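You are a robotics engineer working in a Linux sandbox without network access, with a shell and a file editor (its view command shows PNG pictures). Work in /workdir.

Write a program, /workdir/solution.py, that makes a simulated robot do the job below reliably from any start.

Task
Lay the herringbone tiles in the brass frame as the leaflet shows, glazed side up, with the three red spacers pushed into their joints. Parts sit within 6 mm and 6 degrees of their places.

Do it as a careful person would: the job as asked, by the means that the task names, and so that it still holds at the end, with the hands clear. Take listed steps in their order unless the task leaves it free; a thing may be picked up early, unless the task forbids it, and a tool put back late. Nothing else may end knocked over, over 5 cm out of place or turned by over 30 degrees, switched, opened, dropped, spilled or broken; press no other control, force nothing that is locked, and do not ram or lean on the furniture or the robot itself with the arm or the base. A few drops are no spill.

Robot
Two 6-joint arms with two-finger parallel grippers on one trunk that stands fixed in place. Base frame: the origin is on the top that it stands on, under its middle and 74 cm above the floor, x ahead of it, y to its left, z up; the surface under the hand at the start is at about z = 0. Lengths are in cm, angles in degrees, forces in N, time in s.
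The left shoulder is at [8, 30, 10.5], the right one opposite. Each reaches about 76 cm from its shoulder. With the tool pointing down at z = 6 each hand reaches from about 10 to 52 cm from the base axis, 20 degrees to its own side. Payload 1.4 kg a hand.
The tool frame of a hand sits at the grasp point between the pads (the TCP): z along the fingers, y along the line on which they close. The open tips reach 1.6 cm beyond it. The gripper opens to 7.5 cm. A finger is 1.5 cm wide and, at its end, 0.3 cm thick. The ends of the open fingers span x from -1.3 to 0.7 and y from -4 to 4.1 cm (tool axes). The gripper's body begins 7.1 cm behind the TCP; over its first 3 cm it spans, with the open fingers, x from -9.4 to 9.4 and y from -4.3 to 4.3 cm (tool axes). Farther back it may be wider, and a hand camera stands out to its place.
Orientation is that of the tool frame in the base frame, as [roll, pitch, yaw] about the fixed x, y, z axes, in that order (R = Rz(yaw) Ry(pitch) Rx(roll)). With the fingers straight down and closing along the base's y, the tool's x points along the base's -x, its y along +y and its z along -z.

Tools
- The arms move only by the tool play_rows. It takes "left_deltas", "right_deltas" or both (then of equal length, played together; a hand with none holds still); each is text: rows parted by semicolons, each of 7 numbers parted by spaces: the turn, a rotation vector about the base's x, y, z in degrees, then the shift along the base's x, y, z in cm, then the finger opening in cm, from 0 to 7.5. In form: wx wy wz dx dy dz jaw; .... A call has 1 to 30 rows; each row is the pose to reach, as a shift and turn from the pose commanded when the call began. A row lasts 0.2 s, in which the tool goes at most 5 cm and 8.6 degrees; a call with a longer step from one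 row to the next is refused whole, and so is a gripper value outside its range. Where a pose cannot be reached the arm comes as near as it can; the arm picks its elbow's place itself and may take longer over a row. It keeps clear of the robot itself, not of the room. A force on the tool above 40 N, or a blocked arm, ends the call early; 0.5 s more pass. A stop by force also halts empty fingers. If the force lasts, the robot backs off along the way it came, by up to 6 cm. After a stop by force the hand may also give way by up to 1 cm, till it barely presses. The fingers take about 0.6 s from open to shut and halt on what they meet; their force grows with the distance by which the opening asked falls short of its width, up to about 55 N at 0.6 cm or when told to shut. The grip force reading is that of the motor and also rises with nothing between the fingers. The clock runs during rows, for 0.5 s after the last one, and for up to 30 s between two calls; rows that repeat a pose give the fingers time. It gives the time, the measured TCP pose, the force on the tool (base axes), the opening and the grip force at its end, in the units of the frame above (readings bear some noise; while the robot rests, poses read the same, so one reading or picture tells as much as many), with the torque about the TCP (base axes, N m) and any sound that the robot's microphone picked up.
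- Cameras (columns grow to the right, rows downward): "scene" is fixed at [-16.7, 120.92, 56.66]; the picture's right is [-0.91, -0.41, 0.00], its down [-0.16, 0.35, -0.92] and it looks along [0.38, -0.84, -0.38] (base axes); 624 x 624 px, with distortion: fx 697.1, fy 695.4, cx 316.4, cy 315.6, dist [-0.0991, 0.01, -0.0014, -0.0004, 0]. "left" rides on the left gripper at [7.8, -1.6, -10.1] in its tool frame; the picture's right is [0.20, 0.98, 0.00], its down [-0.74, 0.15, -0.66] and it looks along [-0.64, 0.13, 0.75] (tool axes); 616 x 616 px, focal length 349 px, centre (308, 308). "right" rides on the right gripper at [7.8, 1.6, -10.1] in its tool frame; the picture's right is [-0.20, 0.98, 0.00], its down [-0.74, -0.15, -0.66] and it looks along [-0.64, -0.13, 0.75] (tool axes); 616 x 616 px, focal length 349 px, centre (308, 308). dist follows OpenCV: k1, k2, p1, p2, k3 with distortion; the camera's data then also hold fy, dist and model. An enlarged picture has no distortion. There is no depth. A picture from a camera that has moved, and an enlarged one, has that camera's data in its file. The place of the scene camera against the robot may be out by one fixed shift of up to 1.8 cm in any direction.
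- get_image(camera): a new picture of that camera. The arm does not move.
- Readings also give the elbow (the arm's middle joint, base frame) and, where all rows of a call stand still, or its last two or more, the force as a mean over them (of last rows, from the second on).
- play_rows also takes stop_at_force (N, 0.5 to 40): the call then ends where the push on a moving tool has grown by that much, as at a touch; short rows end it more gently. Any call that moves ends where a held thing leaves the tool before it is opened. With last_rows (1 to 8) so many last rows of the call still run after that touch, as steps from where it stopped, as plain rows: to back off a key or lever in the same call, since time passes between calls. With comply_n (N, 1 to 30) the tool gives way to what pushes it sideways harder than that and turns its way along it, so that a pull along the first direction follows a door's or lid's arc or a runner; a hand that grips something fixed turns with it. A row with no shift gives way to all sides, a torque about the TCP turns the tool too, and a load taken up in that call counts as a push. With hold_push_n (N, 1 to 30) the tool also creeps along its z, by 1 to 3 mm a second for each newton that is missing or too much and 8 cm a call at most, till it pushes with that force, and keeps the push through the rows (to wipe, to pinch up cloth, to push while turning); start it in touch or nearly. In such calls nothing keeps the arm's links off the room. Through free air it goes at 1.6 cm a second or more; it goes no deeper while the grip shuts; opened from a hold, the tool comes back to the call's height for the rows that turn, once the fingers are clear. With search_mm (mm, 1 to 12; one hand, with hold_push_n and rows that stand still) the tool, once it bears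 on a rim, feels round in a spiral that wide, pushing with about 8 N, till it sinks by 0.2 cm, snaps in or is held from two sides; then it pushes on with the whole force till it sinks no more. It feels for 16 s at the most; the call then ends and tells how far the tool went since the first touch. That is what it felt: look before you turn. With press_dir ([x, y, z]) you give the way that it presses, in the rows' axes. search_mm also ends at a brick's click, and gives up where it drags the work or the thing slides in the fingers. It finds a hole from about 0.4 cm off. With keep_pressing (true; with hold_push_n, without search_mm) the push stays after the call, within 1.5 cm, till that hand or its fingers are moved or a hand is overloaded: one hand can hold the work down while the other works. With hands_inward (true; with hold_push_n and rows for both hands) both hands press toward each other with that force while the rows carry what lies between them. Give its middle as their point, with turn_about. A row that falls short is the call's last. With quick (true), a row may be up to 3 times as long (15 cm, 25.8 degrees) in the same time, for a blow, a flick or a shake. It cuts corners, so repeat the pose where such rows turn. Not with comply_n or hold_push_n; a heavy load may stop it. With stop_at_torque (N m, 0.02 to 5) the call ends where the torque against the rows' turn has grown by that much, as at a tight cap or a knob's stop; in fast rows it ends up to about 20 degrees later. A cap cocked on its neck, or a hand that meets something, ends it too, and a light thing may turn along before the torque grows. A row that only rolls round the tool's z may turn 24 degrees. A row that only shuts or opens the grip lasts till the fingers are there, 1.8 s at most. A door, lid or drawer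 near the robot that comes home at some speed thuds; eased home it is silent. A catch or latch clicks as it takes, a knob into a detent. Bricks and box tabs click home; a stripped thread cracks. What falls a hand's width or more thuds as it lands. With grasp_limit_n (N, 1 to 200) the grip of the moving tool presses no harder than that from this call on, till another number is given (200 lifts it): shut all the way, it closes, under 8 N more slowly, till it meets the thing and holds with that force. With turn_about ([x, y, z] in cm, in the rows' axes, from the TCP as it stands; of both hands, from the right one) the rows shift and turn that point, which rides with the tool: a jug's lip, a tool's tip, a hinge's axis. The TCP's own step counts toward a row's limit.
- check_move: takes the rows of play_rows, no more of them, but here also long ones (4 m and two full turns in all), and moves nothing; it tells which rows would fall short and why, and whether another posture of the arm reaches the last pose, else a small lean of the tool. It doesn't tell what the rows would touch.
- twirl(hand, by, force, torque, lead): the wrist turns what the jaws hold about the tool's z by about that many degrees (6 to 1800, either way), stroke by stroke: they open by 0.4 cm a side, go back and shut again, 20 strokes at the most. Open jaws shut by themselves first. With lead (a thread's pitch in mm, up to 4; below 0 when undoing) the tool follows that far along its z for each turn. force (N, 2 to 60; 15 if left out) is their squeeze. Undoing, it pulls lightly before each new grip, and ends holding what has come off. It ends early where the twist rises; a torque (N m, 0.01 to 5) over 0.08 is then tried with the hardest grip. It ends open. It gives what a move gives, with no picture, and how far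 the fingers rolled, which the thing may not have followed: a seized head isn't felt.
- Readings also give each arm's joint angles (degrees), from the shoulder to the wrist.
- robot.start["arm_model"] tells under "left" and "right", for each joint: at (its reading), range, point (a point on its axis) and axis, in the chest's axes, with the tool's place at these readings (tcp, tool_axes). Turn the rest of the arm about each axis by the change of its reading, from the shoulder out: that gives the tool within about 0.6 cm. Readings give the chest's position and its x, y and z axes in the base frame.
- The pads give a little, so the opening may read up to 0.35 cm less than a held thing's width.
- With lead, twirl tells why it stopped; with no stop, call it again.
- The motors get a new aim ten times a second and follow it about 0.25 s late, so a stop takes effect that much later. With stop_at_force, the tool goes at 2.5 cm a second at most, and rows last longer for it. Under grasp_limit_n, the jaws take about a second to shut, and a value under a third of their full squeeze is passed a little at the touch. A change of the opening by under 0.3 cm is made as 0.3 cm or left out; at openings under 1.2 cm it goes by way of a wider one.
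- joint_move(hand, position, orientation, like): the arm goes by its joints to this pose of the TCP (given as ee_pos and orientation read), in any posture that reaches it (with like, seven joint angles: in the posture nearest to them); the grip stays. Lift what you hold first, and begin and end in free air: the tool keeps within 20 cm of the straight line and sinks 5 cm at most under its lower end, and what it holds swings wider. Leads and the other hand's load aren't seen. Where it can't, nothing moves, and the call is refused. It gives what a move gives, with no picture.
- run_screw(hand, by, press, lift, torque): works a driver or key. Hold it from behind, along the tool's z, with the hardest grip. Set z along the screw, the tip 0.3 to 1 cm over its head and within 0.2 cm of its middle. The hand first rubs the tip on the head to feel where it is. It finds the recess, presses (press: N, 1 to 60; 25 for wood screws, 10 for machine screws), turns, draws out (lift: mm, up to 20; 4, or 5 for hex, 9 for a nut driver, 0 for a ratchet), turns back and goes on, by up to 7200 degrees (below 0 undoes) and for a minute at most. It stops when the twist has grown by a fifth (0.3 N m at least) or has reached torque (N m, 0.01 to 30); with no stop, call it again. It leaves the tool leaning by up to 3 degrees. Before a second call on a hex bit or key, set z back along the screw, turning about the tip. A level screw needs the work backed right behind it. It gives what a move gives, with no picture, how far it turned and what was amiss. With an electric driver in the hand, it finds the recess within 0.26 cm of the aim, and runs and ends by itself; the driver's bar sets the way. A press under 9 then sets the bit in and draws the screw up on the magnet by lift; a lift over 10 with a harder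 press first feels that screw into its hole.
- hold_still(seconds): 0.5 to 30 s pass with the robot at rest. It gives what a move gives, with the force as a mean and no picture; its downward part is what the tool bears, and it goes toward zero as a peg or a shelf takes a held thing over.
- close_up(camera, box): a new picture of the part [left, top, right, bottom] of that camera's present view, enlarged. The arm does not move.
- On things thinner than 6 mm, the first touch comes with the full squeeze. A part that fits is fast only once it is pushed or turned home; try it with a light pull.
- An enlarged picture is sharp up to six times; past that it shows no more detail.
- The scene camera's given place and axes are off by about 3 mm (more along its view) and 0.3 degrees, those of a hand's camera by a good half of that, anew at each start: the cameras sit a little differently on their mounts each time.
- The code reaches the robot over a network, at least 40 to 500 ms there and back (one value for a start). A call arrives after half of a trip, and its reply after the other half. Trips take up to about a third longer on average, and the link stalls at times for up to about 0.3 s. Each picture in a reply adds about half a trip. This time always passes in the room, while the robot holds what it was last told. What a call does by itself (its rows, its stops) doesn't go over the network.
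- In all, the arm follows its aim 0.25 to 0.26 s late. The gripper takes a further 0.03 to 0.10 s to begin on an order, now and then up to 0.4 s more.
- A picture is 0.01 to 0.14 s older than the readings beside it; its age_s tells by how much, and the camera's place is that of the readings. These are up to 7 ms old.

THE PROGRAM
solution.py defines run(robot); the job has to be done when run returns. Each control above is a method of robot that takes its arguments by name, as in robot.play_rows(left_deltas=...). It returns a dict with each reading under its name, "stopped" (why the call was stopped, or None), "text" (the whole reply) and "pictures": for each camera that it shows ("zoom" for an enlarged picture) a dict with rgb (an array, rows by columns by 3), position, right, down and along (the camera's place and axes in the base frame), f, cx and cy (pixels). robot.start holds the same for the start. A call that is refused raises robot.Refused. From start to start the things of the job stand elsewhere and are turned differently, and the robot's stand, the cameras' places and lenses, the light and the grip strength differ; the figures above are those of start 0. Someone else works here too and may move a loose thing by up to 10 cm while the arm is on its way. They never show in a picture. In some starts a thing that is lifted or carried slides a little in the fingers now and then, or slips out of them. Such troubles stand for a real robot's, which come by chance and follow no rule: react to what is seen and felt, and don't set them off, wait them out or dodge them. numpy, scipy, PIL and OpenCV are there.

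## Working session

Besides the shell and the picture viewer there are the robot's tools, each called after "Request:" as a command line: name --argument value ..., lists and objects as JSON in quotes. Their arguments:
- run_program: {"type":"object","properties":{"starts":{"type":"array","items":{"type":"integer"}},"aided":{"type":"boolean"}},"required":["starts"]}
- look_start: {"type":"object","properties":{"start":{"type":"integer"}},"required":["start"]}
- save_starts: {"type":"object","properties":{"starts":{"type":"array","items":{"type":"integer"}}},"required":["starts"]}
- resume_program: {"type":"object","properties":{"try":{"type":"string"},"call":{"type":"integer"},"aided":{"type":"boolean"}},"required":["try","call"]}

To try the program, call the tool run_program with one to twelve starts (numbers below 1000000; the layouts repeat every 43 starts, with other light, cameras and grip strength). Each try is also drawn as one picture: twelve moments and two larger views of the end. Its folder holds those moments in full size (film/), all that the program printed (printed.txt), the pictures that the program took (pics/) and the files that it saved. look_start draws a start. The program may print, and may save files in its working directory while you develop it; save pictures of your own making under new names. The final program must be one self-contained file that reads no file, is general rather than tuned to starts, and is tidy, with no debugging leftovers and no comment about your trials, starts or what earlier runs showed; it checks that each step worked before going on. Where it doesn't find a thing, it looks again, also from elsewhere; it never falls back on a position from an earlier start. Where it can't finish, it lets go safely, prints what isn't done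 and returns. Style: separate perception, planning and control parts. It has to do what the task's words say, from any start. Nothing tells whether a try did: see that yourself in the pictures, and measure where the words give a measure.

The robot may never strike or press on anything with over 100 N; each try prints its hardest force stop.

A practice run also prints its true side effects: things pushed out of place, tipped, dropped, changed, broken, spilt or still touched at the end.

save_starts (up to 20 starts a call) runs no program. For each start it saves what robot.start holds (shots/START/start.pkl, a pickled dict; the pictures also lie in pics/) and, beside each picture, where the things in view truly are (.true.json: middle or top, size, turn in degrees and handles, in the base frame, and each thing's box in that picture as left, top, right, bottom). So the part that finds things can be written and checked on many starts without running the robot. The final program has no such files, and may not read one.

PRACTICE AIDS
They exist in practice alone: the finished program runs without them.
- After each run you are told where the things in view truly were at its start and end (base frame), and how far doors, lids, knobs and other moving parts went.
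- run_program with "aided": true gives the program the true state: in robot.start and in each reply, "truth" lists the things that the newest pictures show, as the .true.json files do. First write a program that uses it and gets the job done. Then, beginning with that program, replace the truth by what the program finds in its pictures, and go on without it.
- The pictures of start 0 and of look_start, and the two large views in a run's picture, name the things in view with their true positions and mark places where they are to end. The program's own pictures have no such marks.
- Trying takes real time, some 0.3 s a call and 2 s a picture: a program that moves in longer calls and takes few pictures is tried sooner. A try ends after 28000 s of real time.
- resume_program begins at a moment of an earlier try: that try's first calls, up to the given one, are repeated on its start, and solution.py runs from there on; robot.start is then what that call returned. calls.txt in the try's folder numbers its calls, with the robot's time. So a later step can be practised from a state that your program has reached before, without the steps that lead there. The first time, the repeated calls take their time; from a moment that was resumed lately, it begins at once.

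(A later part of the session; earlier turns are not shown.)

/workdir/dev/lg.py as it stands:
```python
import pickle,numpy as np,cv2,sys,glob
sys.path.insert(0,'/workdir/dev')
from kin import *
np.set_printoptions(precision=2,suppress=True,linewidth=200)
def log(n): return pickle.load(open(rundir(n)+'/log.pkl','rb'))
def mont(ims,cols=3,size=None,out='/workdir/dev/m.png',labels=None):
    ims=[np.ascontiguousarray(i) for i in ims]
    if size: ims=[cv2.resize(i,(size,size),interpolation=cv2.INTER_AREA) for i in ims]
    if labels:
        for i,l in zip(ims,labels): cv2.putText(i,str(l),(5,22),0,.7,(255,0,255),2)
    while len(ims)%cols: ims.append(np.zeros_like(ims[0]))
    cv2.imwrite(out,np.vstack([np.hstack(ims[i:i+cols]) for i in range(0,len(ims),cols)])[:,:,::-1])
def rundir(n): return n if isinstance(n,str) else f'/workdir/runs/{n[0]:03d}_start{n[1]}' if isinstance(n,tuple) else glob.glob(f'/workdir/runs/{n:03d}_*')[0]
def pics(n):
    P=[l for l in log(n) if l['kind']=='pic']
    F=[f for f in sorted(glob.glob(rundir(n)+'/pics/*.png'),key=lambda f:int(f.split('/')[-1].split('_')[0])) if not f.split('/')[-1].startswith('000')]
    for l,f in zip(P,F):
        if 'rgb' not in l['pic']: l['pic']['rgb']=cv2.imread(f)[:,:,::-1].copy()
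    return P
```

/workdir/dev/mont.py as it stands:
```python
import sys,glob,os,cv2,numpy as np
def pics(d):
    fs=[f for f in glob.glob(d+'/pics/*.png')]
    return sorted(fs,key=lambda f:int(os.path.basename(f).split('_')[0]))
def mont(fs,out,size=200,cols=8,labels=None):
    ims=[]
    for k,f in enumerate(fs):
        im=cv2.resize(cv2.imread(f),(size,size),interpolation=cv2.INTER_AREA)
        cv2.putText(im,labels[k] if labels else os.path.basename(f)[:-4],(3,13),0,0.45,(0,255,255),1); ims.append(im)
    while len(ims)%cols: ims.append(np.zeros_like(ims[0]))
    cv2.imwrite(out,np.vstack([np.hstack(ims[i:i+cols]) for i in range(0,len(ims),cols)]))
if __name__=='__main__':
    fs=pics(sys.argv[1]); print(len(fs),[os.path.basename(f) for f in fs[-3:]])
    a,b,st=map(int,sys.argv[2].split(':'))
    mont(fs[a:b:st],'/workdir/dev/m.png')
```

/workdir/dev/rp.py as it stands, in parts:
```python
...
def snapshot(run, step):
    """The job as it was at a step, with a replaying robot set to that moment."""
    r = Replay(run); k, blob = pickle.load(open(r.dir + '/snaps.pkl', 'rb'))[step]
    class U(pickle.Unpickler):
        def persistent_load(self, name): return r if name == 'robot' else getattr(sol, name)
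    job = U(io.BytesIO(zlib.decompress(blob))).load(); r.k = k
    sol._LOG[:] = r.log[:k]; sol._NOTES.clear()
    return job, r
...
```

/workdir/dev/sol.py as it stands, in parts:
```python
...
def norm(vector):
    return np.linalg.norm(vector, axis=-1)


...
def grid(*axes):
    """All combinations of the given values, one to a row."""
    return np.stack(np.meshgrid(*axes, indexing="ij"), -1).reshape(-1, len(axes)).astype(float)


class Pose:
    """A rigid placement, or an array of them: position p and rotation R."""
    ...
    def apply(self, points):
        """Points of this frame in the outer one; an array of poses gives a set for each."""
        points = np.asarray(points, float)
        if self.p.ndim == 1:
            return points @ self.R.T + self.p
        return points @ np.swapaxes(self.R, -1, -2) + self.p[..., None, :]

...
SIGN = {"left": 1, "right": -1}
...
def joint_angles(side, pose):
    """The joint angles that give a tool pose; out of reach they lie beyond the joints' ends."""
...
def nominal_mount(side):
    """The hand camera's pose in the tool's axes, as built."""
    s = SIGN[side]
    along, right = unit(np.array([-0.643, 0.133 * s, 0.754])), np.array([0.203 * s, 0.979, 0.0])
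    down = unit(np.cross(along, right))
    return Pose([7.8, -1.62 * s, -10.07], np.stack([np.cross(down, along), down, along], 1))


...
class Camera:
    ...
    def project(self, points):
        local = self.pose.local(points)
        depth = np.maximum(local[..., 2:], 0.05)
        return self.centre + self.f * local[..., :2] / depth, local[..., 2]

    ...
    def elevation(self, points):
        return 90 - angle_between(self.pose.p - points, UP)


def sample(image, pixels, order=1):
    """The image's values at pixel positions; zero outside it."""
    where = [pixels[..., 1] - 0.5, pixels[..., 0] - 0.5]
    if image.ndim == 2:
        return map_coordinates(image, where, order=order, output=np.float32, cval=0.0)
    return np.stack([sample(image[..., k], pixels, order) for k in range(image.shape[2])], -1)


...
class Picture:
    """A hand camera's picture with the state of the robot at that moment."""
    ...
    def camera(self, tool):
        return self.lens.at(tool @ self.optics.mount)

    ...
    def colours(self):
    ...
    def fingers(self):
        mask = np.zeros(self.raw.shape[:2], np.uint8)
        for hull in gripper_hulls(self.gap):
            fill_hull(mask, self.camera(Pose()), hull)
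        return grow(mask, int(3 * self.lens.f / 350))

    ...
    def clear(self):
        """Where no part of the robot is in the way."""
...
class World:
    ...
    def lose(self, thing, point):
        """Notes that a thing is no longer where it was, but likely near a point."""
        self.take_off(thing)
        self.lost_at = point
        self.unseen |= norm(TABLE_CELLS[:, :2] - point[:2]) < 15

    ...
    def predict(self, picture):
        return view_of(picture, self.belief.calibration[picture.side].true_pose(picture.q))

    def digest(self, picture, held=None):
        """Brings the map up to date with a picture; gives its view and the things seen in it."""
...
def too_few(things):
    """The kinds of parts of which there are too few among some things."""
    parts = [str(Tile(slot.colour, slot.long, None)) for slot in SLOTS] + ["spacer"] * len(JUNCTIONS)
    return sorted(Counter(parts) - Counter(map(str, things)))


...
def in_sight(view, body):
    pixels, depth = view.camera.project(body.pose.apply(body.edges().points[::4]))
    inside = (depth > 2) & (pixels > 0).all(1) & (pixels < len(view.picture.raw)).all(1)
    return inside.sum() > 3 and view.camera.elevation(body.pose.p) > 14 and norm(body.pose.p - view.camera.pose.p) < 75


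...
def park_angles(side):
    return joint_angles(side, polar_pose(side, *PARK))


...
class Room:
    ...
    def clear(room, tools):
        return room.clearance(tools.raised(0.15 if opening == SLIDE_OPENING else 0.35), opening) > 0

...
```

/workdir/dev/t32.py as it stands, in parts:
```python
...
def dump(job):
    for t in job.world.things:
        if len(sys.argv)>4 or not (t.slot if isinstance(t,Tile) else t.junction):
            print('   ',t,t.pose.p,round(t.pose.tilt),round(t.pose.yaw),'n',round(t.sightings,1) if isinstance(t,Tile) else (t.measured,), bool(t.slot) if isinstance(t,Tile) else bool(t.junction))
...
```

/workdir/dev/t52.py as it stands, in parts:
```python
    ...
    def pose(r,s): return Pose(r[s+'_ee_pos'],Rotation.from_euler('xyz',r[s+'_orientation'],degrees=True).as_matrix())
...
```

```bash
cd /workdir; grep -n "^def \|^class " src/p1_geometry.py src/p2_pictures.py src/p4_belief.py src/p6_clearance.py src/p7_transfers.py | cut -c1-150; cat src/p0_head.py
```

```text
src/p1_geometry.py:9:def rotation(vector):
src/p1_geometry.py:14:def rotation_vector(matrix):
src/p1_geometry.py:18:def about_x(angle):
src/p1_geometry.py:22:def about_y(angle):
src/p1_geometry.py:26:def about_z(angle):
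src/p1_geometry.py:30:def unit(vector):
src/p1_geometry.py:34:def norm(vector):
src/p1_geometry.py:38:def wrap(angle, period=360.0):
src/p1_geometry.py:42:def heading(vector):
src/p1_geometry.py:46:def angle_between(a, b):
src/p1_geometry.py:50:def grid(*axes):
src/p1_geometry.py:55:class Pose:
src/p1_geometry.py:115:def flat_pose(x, y, z, yaw):
src/p1_geometry.py:119:def cell_pose(row, column, z, yaw):
src/p1_geometry.py:124:class Box:
src/p1_geometry.py:151:def heights(boxes, places):
src/p1_geometry.py:175:def shoulder(side):
src/p1_geometry.py:179:def arm_frames(side, q):
src/p1_geometry.py:191:def tool_pose(side, q):
src/p1_geometry.py:195:def joint_angles(side, pose):
src/p1_geometry.py:218:def joint_margin(q):
src/p1_geometry.py:223:def hand_turn(yaw, lean=0.0):
src/p1_geometry.py:228:def polar_pose(side, azimuth, radius, z, yaw, lean):
src/p1_geometry.py:235:def nominal_mount(side):
src/p1_geometry.py:243:def gripper_hulls(gap):
src/p1_geometry.py:252:def arm_balls(side, q):
src/p1_geometry.py:264:class Calibration:
src/p2_pictures.py:9:class Camera:
src/p2_pictures.py:36:def sample(image, pixels, order=1):
src/p2_pictures.py:44:def fill_hull(mask, camera, points, value=1):
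src/p2_pictures.py:51:def grow(mask, pixels):
src/p2_pictures.py:56:def blobs(mask, least_area):
src/p2_pictures.py:65:class Optics:
src/p2_pictures.py:99:def find_fingertip(rgb, expected):
src/p2_pictures.py:113:class Picture:
src/p2_pictures.py:196:def straight_edge(side, across, level, half_length, count, outward=1, slack=0.0, share=1.0):
src/p2_pictures.py:204:def joined(edges):
src/p2_pictures.py:208:def is_peak(values):
src/p2_pictures.py:212:def refine_peak(values, index):
src/p2_pictures.py:218:def steepest_near(slopes, index):
src/p2_pictures.py:223:class Tile:
src/p2_pictures.py:302:class Frame:
src/p2_pictures.py:341:def match_edges(picture, camera, body, pose, reach, blockers, usable):
src/p2_pictures.py:370:def edge_errors(camera, pose, match):
src/p2_pictures.py:380:def motion_slopes(points, slopes, pivot):
src/p2_pictures.py:389:def fit_edges(picture, tool, bodies, covariance, start, reaches, usable, blockers=()):
src/p2_pictures.py:429:def colour_share(picture, camera, tile, pose, colour, blockers):
src/p2_pictures.py:441:def rest_pose(tile, pose, supports):
src/p2_pictures.py:451:def fit_resting(view, tile, pose, freedom, blockers):
src/p2_pictures.py:461:def find_rest(view, tile, floor, supports, blockers, unexplained):
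src/p2_pictures.py:492:def find_tiles(camera, colour, mask, unknown, face_level, wanted):
src/p2_pictures.py:523:def tile_outline(long, yaw, sweep, scale, margin):
src/p2_pictures.py:533:def best_tile_shape(patch, reach, sweep, scale, shapes):
src/p4_belief.py:5:def spread(shift, turn, height=0.01, tilt=0.05):
src/p4_belief.py:10:class Belief:
src/p6_clearance.py:22:def park_angles(side):
src/p6_clearance.py:27:def gripper_probes(side, gap):
src/p6_clearance.py:40:def guard_room(side, q, gap):
src/p6_clearance.py:57:def arm_boxes(side, q):
src/p6_clearance.py:63:class Room:
src/p6_clearance.py:153:def sweep(side, start, end):
src/p6_clearance.py:167:def open_view(side):
src/p6_clearance.py:176:def viewpoints(rooms, points, avoid=(), favourite=None):
src/p7_transfers.py:21:def tile_grasps(long):
src/p7_transfers.py:33:def spacer_grasps():
src/p7_transfers.py:49:def strain(room, poses):
src/p7_transfers.py:58:def drawn_back(tools, distance):
src/p7_transfers.py:64:def clear_holds(room, pose, grasps, leans, costs, openings, stance):
src/p7_transfers.py:83:def find_holds(rooms, thing, pose, stance=None):
src/p7_transfers.py:89:def rough_holds(rooms, spacer, stance):
src/p7_transfers.py:102:def release_pose(room, thing, grasp, goal, most_drop=1.15):
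src/p7_transfers.py:116:def direct_transfer(rooms, thing, holds, goals):
src/p7_transfers.py:130:def free_spots(world, thing):
src/p7_transfers.py:138:def footprint_room(room, thing, pose):
src/p7_transfers.py:146:def resting_choices(thing, hold):
src/p7_transfers.py:163:def toppled(spacer, pose):
src/p7_transfers.py:173:def onward_cost(rooms, thing, pose, goals):
src/p7_transfers.py:180:def staging_options(world, rooms, thing, holds, goals):
src/p7_transfers.py:206:def staged_transfer(world, rooms, thing, holds, goals):
src/p7_transfers.py:224:def set_down(thing, spots, turns):
src/p7_transfers.py:230:def plan_transfer(world, rooms, thing, stance, goals, final=True):
src/p7_transfers.py:242:def present_hold(side, thing, opening):
src/p7_transfers.py:259:def standing(spots, turns, opening):
src/p7_transfers.py:266:def presses(tile, outward):
src/p7_transfers.py:283:def rakes(tile, outward, course, aside):
src/p7_transfers.py:301:def tows(tile):
src/p7_transfers.py:310:def plan_slide(rooms, tile, targets, costs, opening=SLIDE_OPENING, aside=0.0):
src/p7_transfers.py:341:def shoved(tile, shifts, aside):
src/p7_transfers.py:351:def drawback(room, tile, poses, dead_ends):
src/p7_transfers.py:367:def plan_fetch(rooms, tile, dead_ends):
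src/p7_transfers.py:384:def centred(pose, points, boxes):
src/p7_transfers.py:397:class Panel:
"""Lays the herringbone panel with a two-armed robot.

Parts: geometry and the robot's model, perception, planning, control, and the job itself.
Lengths are in cm and angles in degrees, in the robot's base frame unless stated otherwise.
"""
import itertools
from collections import Counter, namedtuple
from contextlib import suppress
from copy import copy
from functools import cached_property, lru_cache

import cv2
import numpy as np
from scipy.ndimage import map_coordinates
from scipy.optimize import least_squares, linprog
from scipy.spatial.transform import Rotation

# ======================================================================================
# The things of the job
# ======================================================================================

TILE_WIDTH, TILE_LENGTH, TILE_THICK, JOINT = 4.8, 9.9, 1.1, 0.3
PITCH = TILE_WIDTH + JOINT
BOARD_HALF, BOARD_TOP = 12.83, 1.3
RIM_INNER, RIM_OUTER, RIM_TOP = 10.35, 10.9, 2.18
LAID_TOP = BOARD_TOP + TILE_THICK
ARROW = np.array([11.6, 0.0, BOARD_TOP])

# The leaflet's pattern in the order of its steps. The frame's x points to the red arrow;
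# rows count from the arrow's side and columns from the left, in cells.
Slot = namedtuple("Slot", "step colour long row column yaw")
SLOTS = [
    Slot(2, "teal", False, 0.5, 0.5, 0), Slot(2, "white", False, 0.5, 2.5, 0),
    Slot(2, "teal", False, 0.5, 3.5, 0), Slot(2, "white", True, 1.0, 1.5, 0),
    Slot(3, "teal", True, 1.5, 3.0, 90), Slot(3, "white", True, 2.0, 0.5, 0),
    Slot(4, "teal", True, 2.5, 2.0, 90), Slot(4, "white", True, 3.0, 3.5, 0),
    Slot(5, "teal", True, 3.5, 1.0, 90), Slot(5, "white", False, 3.5, 2.5, 0),
]
# The joints that take a spacer; yaw is the way in which the stem of its T points.
Junction = namedtuple("Junction", "row column yaw")
JUNCTIONS = [Junction(1, 1, 90), Junction(2, 2, 0), Junction(3, 3, 90)]
```

```bash
cd /workdir; sed -n 9,35p src/p2_pictures.py; sed -n 65,195p src/p2_pictures.py; sed -n 223,340p src/p2_pictures.py
```

```text
class Camera:
    """A pinhole camera; the columns of its rotation are the picture's right, down and along."""

    def __init__(self, pose, f, centre):
        self.pose, self.f, self.centre = pose, f, np.array(centre, float)

    def at(self, pose):
        return Camera(pose, self.f, self.centre)

    def project(self, points):
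        local = self.pose.local(points)
        depth = np.maximum(local[..., 2:], 0.05)
        return self.centre + self.f * local[..., :2] / depth, local[..., 2]

    def rays(self, pixels):
        flat = (np.asarray(pixels, float) - self.centre) / self.f
        return unit(np.concatenate([flat, np.ones_like(flat[..., :1])], -1) @ self.pose.R.T)

    def on_level(self, pixels, z):
        """Where the pixels' rays meet a level plane; far away if they don't."""
        rays = self.rays(pixels)
        return self.pose.p + rays * (self.pose.p[2] - z) / np.maximum(-rays[..., 2:], 1e-3)

    def elevation(self, points):
        return 90 - angle_between(self.pose.p - points, UP)


class Optics:
    """What is learnt about one hand's camera: its colour cast and how it sits on the gripper."""

    def __init__(self, side):
        self.side, self.gains, self.mount = side, np.ones(3, np.float32), nominal_mount(side)

    def calibrate(self, pictures):
        self.balance_on_wood(pictures)
        self.aim_at_fingertips([p for p in pictures if p.gap > WIDE_OPEN - 0.05])

    def balance_on_wood(self, pictures):
        logs = np.log(np.vstack([cv2.blur(p.raw[:260], (5, 5))[::4, ::4].reshape(-1, 3) for p in pictures]) + 3.0)
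        logs = logs[(logs[:, 1] > np.log(80)) & (logs.max(1) < np.log(250))]
        casts, cast = logs - logs[:, 1:2], WOOD_CAST
        for reach in (0.16, 0.1, 0.06, 0.04):
            near = norm(casts - cast) < reach
            cast = np.median(casts[near], axis=0) if near.sum() > 100 else cast
        self.gains = np.exp(WOOD_CAST - cast).astype(np.float32)

    def aim_at_fingertips(self, pictures):
        """Moves the mount so that the open fingers' tips fall where the pictures show them."""
        nominal = pictures[0].lens.at(nominal_mount(self.side))
        expected = nominal.project(TIP_MARKS)[0]
        found = [[tip for p in pictures if (tip := find_fingertip(p.raw, at)) is not None] for at in expected]
        seen = np.array([np.median(tips, axis=0) if tips else at for tips, at in zip(found, expected)])
        weight = np.array([[2.0 if tips else 0.2] for tips in found])

        def misfit(step):
            pixels = nominal.at(nominal.pose.nudged(step)).project(TIP_MARKS)[0]
            return np.r_[((pixels - seen) * weight).ravel(), step / np.repeat([0.12, 0.3], 3)]

        self.mount = nominal.pose.nudged(least_squares(misfit, np.zeros(6)).x)


def find_fingertip(rgb, expected):
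    """The middle of the last bit of a dark finger, if it stands out from what is behind it."""
    u, v = expected.astype(int)
    grey = cv2.resize(rgb[v - 16:v + 22, u - 20:u + 20].mean(2).astype(np.float32), None, fx=4, fy=4,
                      interpolation=cv2.INTER_CUBIC)
    dark, light = np.percentile(grey[-40:], 12), np.median(grey[:80])
    if light < 1.5 * dark or np.percentile(grey[:24], 5) < (dark + light) / 2:
        return None
    parts = [b for b in blobs(grey < (dark + light) / 2, 1200) if b[:, 1].max() > len(grey) - 2]
    if len(parts) != 1 or not 12 < np.ptp(parts[0][:640, 1]) < 56:
        return None
    return parts[0][:640].mean(0) / 4 + [u - 20, v - 16]


class Picture:
    """A hand camera's picture with the state of the robot at that moment."""

    def __init__(self, data, optics, angles, gap):
        self.raw, self.optics, self.side = np.asarray(data["rgb"]), optics, optics.side
        self.lens = Camera(Pose(), data["f"], (data["cx"], data["cy"]))
        self.angles, self.q, self.gap = angles, angles[optics.side], gap

    def camera(self, tool):
        return self.lens.at(tool @ self.optics.mount)

    @property
    @lru_cache(2)
    def rgb(self):
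        return cv2.GaussianBlur(self.raw.astype(np.float32), (0, 0), 0.6) * self.optics.gains

    @property
    @lru_cache(2)
    def tones(self):
        """Red and blue against green, and brightness, as logarithms; blown-out pixels are white."""
        logs = np.log(cv2.GaussianBlur(self.rgb, (0, 0), 0.7) + 3)
        keep = np.clip((252.0 - self.raw.min(2)) / 12, 0, 1).astype(np.float32)
        return (logs[..., 0] - logs[..., 1]) * keep, (logs[..., 2] - logs[..., 1]) * keep, logs[..., 1]

    @property
    def redness(self):
        return self.rgb @ np.array([1, -2, 1], np.float32)

    @cached_property
    def level(self):
        """The brightness of the table, or of the picture where little of the table shows."""
        red, blue, bright = self.tones
        wood = (np.hypot(red - WOOD_CAST[0], blue - WOOD_CAST[2]) < 0.07) & self.clear
        return np.median(bright[wood if wood.sum() > 3000 else self.clear])

    @cached_property
    def colours(self):
        red, blue, bright = self.tones
        lit = bright > self.level - 0.55
        grey = (red - blue < 0.2) & (red - blue > -0.2) & (np.abs(red) < 0.11)
        return {"teal": (red < -0.16) & (blue > -0.2) & (blue < 0.25) & (bright > np.log(18)),
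                "white": grey & lit,
                "bright": grey & (bright > self.level + 0.2),
                "grey": grey,
                "green": red < -0.16,
                "wood": (np.abs(red - WOOD_CAST[0]) < 0.1) & (np.abs(blue - WOOD_CAST[2]) < 0.11),
                "red": (self.redness > 0.3 * self.rgb[..., 1] + 4) & (red > 0.25),
                "brass": (blue < -0.36) & (red < 0.25) & (red > 0.0) & (bright > self.level - 0.9)}

    @cached_property
    def fingers(self):
        mask = np.zeros(self.raw.shape[:2], np.uint8)
        for hull in gripper_hulls(self.gap):
            fill_hull(mask, self.camera(Pose()), hull)
        return grow(mask, int(3 * self.lens.f / 350))

    @cached_property
    def clear(self):
        """Where no part of the robot is in the way."""
        camera = self.camera(tool_pose(self.side, self.q))
        mask = self.fingers.astype(np.uint8)
        ball = unit(grid([-1, 0, 1], [-1, 0, 1], [-1, 0, 1]))
        for side, q in self.angles.items():
            centres, radii = arm_balls(side, q)
            parts = slice(0, 8 if side == self.side else None)
            for centre, radius in zip(centres[parts], radii[parts]):
                fill_hull(mask, camera, centre + ball * (radius + (0.6 if side != self.side else 1.5)))
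            for hull in gripper_hulls(WIDE_OPEN) * (side != self.side):
                fill_hull(mask, camera, tool_pose(side, q).apply(hull))
        return mask == 0


# ======================================================================================
# Perception: things with straight edges
# ======================================================================================

# Samples along an edge, in a body's axes. Slack tells how far, in cm, the picture may show it
# off its place; it shows as the first change of colour that is this share of the strongest.
Edge = namedtuple("Edge", "side points along outward slack share")
# Whether a picture agrees with a body's pose, and whether it shows enough edges to pin it down.
Verdict = namedtuple("Verdict", "agrees pinned")


class Tile:
    """A tile; its pose is that of the middle of its glazed face, x along its length."""
    ROUNDING = 0.13
    NOISE = 0.8

    def __init__(self, colour, long, pose):
        self.colour, self.long, self.pose = colour, long, pose
        self.half = np.array([TILE_LENGTH if long else TILE_WIDTH, TILE_WIDTH, TILE_THICK]) / 2
        self.period = 180 if long else 90
        self.sightings, self.misses, self.settled, self.slot = 0, 0, True, None

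    def __str__(self):
        return f"{'long' if self.long else 'square'} {self.colour} tile"

    @property
    def middle(self):
        return self.pose.p

    @property
    def flat(self):
        return self.pose.tilt < 2.5

    @property
    def hull(self):
        """Points all round the tile, in its own axes."""
        rim = self.edges().points * [1, 1, 0]
        return np.vstack([rim[::2], self.face(0) - UP * TILE_THICK, grid([-1, 1], [-1, 1], [0]) * self.half])

    def like(self, other):
        return (self.colour, self.long) == (other.colour, other.long)

    def aligned(self, other):
        """The tile's pose, turned by its symmetry to come nearest to another pose."""
        yaw = (other.inverse @ self.pose).yaw
        return self.pose @ Pose(R=about_z(wrap(yaw, self.period) - yaw))

    def boxes(self, pose=None, margin=0.0):
        return [Box((pose or self.pose) @ Pose([0, 0, -self.half[2]]), self.half + margin)]

    def face(self, inset=0.5):
        """Points all over the glazed face, in the tile's axes."""
        x, y = self.half[:2] - inset
        return grid(np.linspace(-x, x, 9 if self.long else 5), np.linspace(-y, y, 5), [0])

    def edges(self, eye=UP, fine=False):
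        """The borders of the face or, for a fine fit, the tile's outline as seen from the eye."""
        edges, radius = [], self.ROUNDING
        for side in range(4):
            across, along = self.half[side % 2] - radius, self.half[1 - side % 2] - 0.35
            count, out = 20 if along > 3 else 12, eye @ about_z(90.0 * side)[:, 0] - across
            if not fine or out > 0:
                edges.append(straight_edge(side, across + 0.7 * radius, -0.3 * radius, along, count, 1, 0.06, 0.25))
            if fine and not 0 < out < 0.28 * eye[2]:
                level = radius - TILE_THICK if out > 0 else -radius
                x, z = radius * unit(np.array([eye[2] - level, -out]))
                edges.append(straight_edge(side, across + x, level + z, along, count, 1, 0.0, 0.55))
        return joined(edges)

    def judge(self, support, picture, camera, pose, blockers):
        """What a picture says of the tile at a pose; a new one must not be part of a larger shape."""
        edges = support.sides >= 4
        shown, share = colour_share(picture, camera, self, pose, self.colour, blockers)
        if self.sightings:
            complete = edges[::2].any() and edges[1::2].any()
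        else:
            complete = edges.all() or (self.long and edges.sum() == 3 and shown > 0.7)
        agrees = support.share > 0.6 and share > 0.7
        return Verdict(agrees and (complete or (self.sightings and self.settled and edges.any())), agrees and complete)

    @staticmethod
    def locate_edge(profile, window, share):
        """The first clear and sudden change of colour on the way outwards; glare changes it gradually."""
        slope = np.gradient(profile @ [[2.5, 0, 0], [-2.5, -1.5, 1], [0, 1.5, 0]], axis=1)
        change = np.minimum(norm(slope), norm(slope - np.roll(slope, 5, 1)))
        least = np.maximum(2.5, share * (change * window).max(1))[:, None]
        peak = is_peak(change) & window & (change >= least)
        return steepest_near(norm(np.gradient(profile, axis=1)), peak.argmax(1)), peak.any(1)


class Frame:
    """The board with its brass rim; its pose lies on the table under the middle."""
    NOISE = 1.1

    def __init__(self, pose):
        self.pose, self.sightings, self.misses, self.settled = pose, 0, 0, True

    def boxes(self, pose=None, margin=0.0):
        pose = pose or self.pose
        middle, height = (RIM_INNER + RIM_OUTER) / 2, (RIM_TOP - BOARD_TOP) / 2
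        bars = [Box(pose @ Pose(R=about_z(90.0 * k)) @ Pose([middle, 0, RIM_TOP - height]),
                    np.array([RIM_OUTER - middle, RIM_OUTER, height]) + margin) for k in range(4)]
        return bars + [Box(pose.raised(BOARD_TOP / 2), np.array([BOARD_HALF, BOARD_HALF, BOARD_TOP / 2]) + margin)]

    def edges(self, eye=UP, fine=False):
        """The outline of each brass bar as seen from the eye."""
        edges = []
        for side in range(4):
            out = eye @ about_z(90.0 * side)[:, 0]
            edges += [straight_edge(side, RIM_INNER, BOARD_TOP if out < RIM_INNER else RIM_TOP, 9.6, 32, -1),
                      straight_edge(side, RIM_OUTER, RIM_TOP if out < RIM_OUTER else BOARD_TOP, 10.0, 32)]
        return joined(edges)

    @staticmethod
    def judge(support, *_):
        agrees = support.share > 0.5 and support.visible > 24
        return Verdict(agrees, agrees)

    @staticmethod
    def locate_edge(profile, window, _):
        """The steepest fall of yellow tone."""
        fall = -np.gradient(np.log(profile + 8) @ [0.5, 0.5, -1], axis=1)
        fall *= is_peak(fall) & window
        return steepest_near(-np.gradient(profile @ [0.5, 0.5, -1], axis=1), fall.argmax(1)), fall.max(1) > 0.025


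Match = namedtuple("Match", "points pixels normals side slack found", defaults=[None] * 3)
```

```bash
cd /workdir/dev; cat > t76.py <<'E'
"""Feeds pictures of the unlogged failed try into a logged snapshot of the same start."""
import json, sys, pickle, copy as cp
from rp import *
import sol
D='/workdir/runs/035_start16016/pics/'
def pic(job,name,gap=7.5):
    side=name.split('_')[1]; j=json.load(open(D+name+'.json')); j['rgb']=cv2.imread(D+name+'.png')[:,:,::-1].copy()
    R=np.array([j['right'],j['down'],j['along']]).T; u,_,v=np.linalg.svd(R)
    tool=Pose(j['position'],u@v)@nominal_mount(side).inverse
    ang={s:park_angles(s) for s in SIGN}; ang[side]=joint_angles(side,tool)
    return Picture(j,job.rig.arms[side].optics,ang,gap)
def fresh():
    job,r=snapshot((36,16016),4); w=job.world
    t=[t for t in w.tiles if str(t)=='square white tile' and t.pose.p[0]>40][0]; w.lose(t,t.pose.p)
    return job
if __name__=='__main__':
    ft,fr=sol.find_tiles,sol.find_rest
    def ft2(camera,colour,*a):
        o=ft(camera,colour,*a); print('   find_tiles',colour,[(str(t),t.pose.p,round(t.pose.yaw)) for t in o]); return o
    def fr2(view,tile,*a):
        o=fr(view,tile,*a); print('   find_rest',tile,tile.pose.p,'->',o and (o.p,round(o.yaw),round(o.tilt,1))); return o
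    sol.find_tiles,sol.find_rest=ft2,fr2
    ims=[]
    for name in sys.argv[1:]:
        job=fresh(); w=job.world
        n,_,g=name.partition(':'); p=pic(job,n,float(g or 7.5)); print(n)
        view,seen=w.digest(p); print('  seen',[(str(b),b.pose.p) for b in seen if not isinstance(b,Frame)],too_few(w.things))
        im=p.raw.copy(); im[p.colours['white']]=im[p.colours['white']]//2+np.uint8([0,0,120]); im[p.colours['bright']]=(0,255,0)
        for t in w.tiles:
            px=view.camera.project(t.pose.apply(grid([-1,1],[-1,1],[0])[[0,1,3,2]]*t.half))[0]
            if in_sight(view,t): cv2.polylines(im,[px.astype(np.int32)],True,(255,0,0),1)
        ims.append(im)
    mont(ims,min(3,len(ims)),size=500)
E
OMP_NUM_THREADS=1 python t76.py 112_right 117_right 122_right 144_right 192_right:5.35 198_left
```

```text
112_right
   find_tiles teal []
   find_tiles white []
  seen [('long white tile', array([ 38.33, -30.84,   1.09]))] ['square white tile']
117_right
   find_tiles teal []
   find_tiles white [('square white tile', array([ 44.55, -13.03,   2.39]), 81)]
   find_rest square white tile [ 44.55 -13.03   2.39] -> None
  seen [('long white tile', array([ 38.28, -30.89,   1.09]))] ['square white tile']
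122_right
   find_tiles teal []
   find_tiles white [('square white tile', array([30.72, -2.67,  2.4 ]), 42)]
   find_rest square white tile [30.72 -2.67  2.4 ] -> None
  seen [('long teal tile', array([30.78, 15.02,  1.1 ])), ('square teal tile', array([42.29,  3.18,  2.38])), ('spacer', array([28.24,  9.31,  0.85]))] ['square white tile']
144_right
   find_tiles teal []
   find_tiles white [('square white tile', array([ 45.12, -13.99,   2.39]), 78)]
   find_rest square white tile [ 45.12 -13.99   2.39] -> None
  seen [('square teal tile', array([42.31,  3.17,  2.38]))] ['square white tile']
192_right
   find_tiles teal []
   find_tiles white [('square white tile', array([42.25, -7.22,  2.39]), 0)]
   find_rest square white tile [42.25 -7.22  2.39] -> (array([42.42, -7.21,  2.39]), 1, np.float64(0.0))
  seen [('long white tile', array([ 13.81, -18.56,   1.1 ])), ('square teal tile', array([42.28,  3.17,  2.38])), ('square white tile', array([42.41, -7.23,  2.39]))] []
198_left
   find_tiles teal []
   find_tiles white [('square white tile', array([36.85,  2.63,  2.39]), 0), ('square white tile', array([42.87, -7.28,  2.39]), 3), ('square white tile', array([ 45.29, -15.98,   2.39]), 78)]
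   find_rest square white tile [36.85  2.63  2.39] -> None
   find_rest square white tile [42.87 -7.28  2.39] -> None
   find_rest square white tile [ 45.29 -15.98   2.39] -> None
  seen [('square teal tile', array([42.3 ,  3.19,  2.38]))] ['square white tile']
```

View /workdir/dev/m.png

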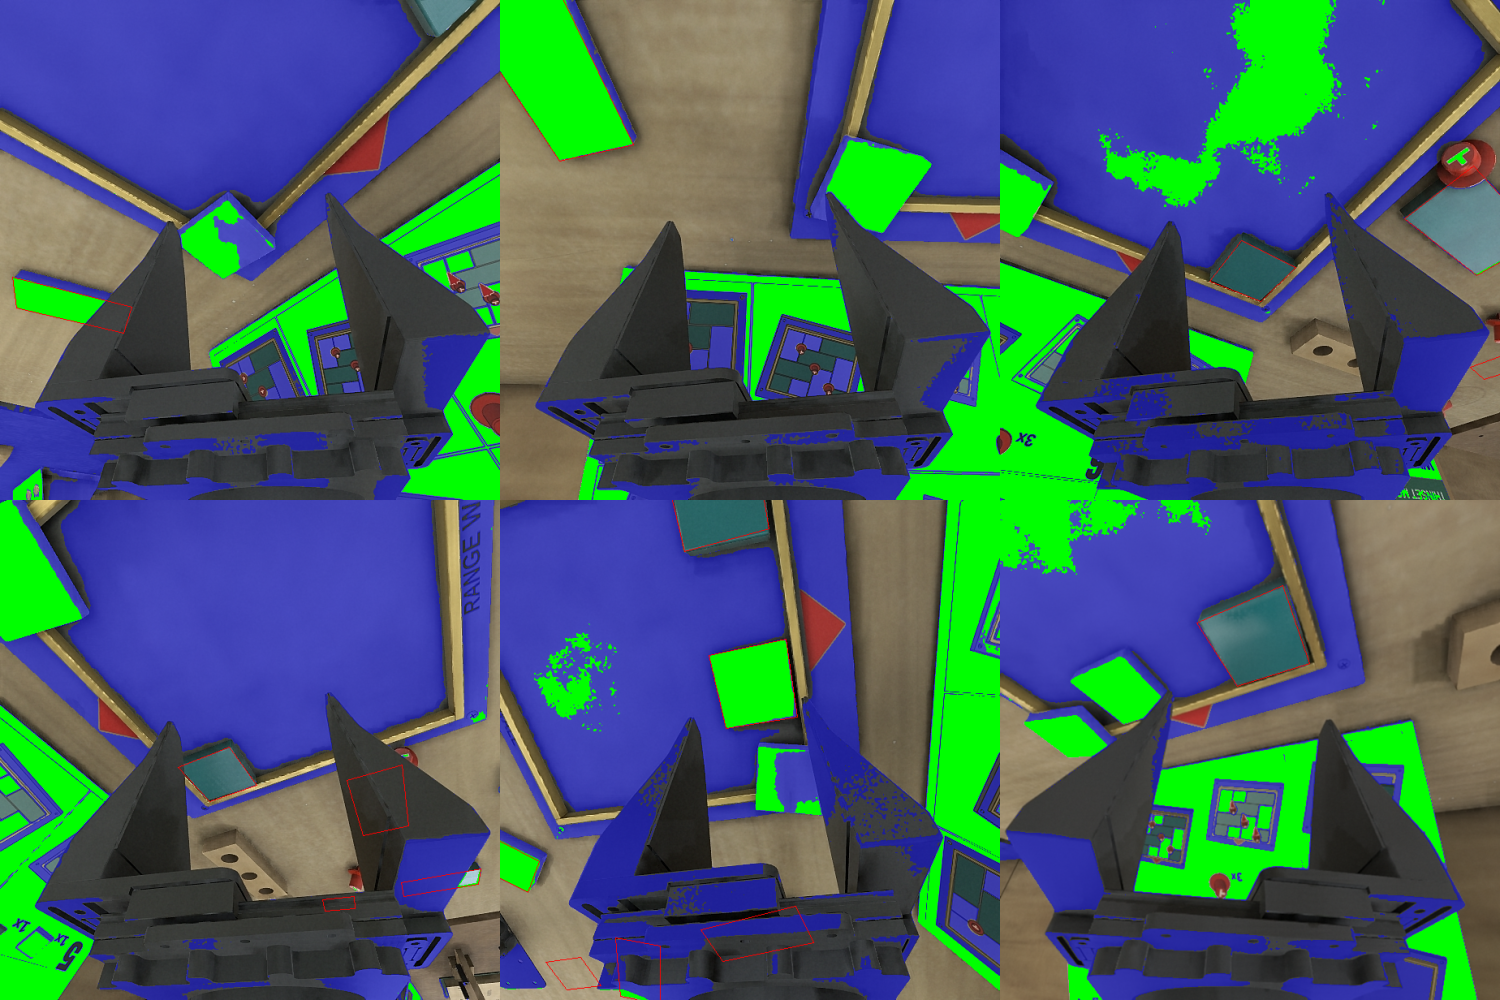

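```bash
cd /workdir/dev; cat > t77.py <<'E'
from t76 import *
import os,glob
names=[os.path.basename(f)[:-4] for f in sorted(glob.glob(D+'*.png'),key=lambda f:int(os.path.basename(f).split('_')[0]))]
names=[n for n in names if int(n.split('_')[0])>=112 and 'zoom' not in n]
job=fresh(); masks={}
for side in SIGN:
    n=[n for n in names if side in n][0]
    masks[side]=[pic(job,n,g).fingers[:330] for g in (7.5,5.0)]
def is_open(n):
    im=cv2.imread(D+n+'.png').astype(float).mean(2)[:330]; a,b=masks[n.split('_')[1]]
    return (im[a&~b]<90).mean()>0.6 and (im[b&~a]<80).mean()<0.45
opens=[n for n in names if is_open(n)]; print(len(names),len(opens)); pickle.dump(opens,open('opens.pkl','wb'))
target=np.array([44.5,-13.5,3.3]); fr=sol.find_rest; out=[]
def fr2(view,tile,*a):
    o=fr(view,tile,*a)
    if norm((tile.pose.p-target)[:2])<4 and tile.colour=='white': out.append((tile.pose.p.round(1),o and (o.p.round(1),round(o.tilt))))
    return o
sol.find_rest=fr2; base=pickle.dumps(None); shown=[]
for n in opens:
    job=fresh(); w=job.world; p=pic(job,n); v=w.predict(p)
    px,d=v.camera.project(target+grid([-2,0,2],[-2,0,2],[0])); vis=(sample(p.clear.astype(np.uint8),px,0)*(d>2)).mean()
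    if vis<0.7: continue
    out.clear(); w.digest(p); print(n,'vis',round(vis,2),'elev',round(v.camera.elevation(target)),'dist',round(norm(v.camera.pose.p-target)),out); shown.append(n)
print(' '.join(shown))
E
OMP_NUM_THREADS=1 python t77.py | cut -c1-200 | head -70
```

```text
498 111
112_right vis 1.0 elev 50 dist 19 []
486_left vis 0.89 elev 32 dist 27 [(array([ 45.7, -14.6,   2.4]), None)]
495_left vis 1.0 elev 16 dist 46 []
836_right vis 1.0 elev 16 dist 52 []
844_right vis 0.89 elev 18 dist 46 []
2010_right vis 0.89 elev 18 dist 46 []
112_right 486_left 495_left 836_right 844_right 2010_right
```

```bash
cd /workdir; python dev/mont.py runs/035_start16016 70:134:1
```

```text
529 ['2031_right.png', '2034_right.png', '2040_right.png']
```

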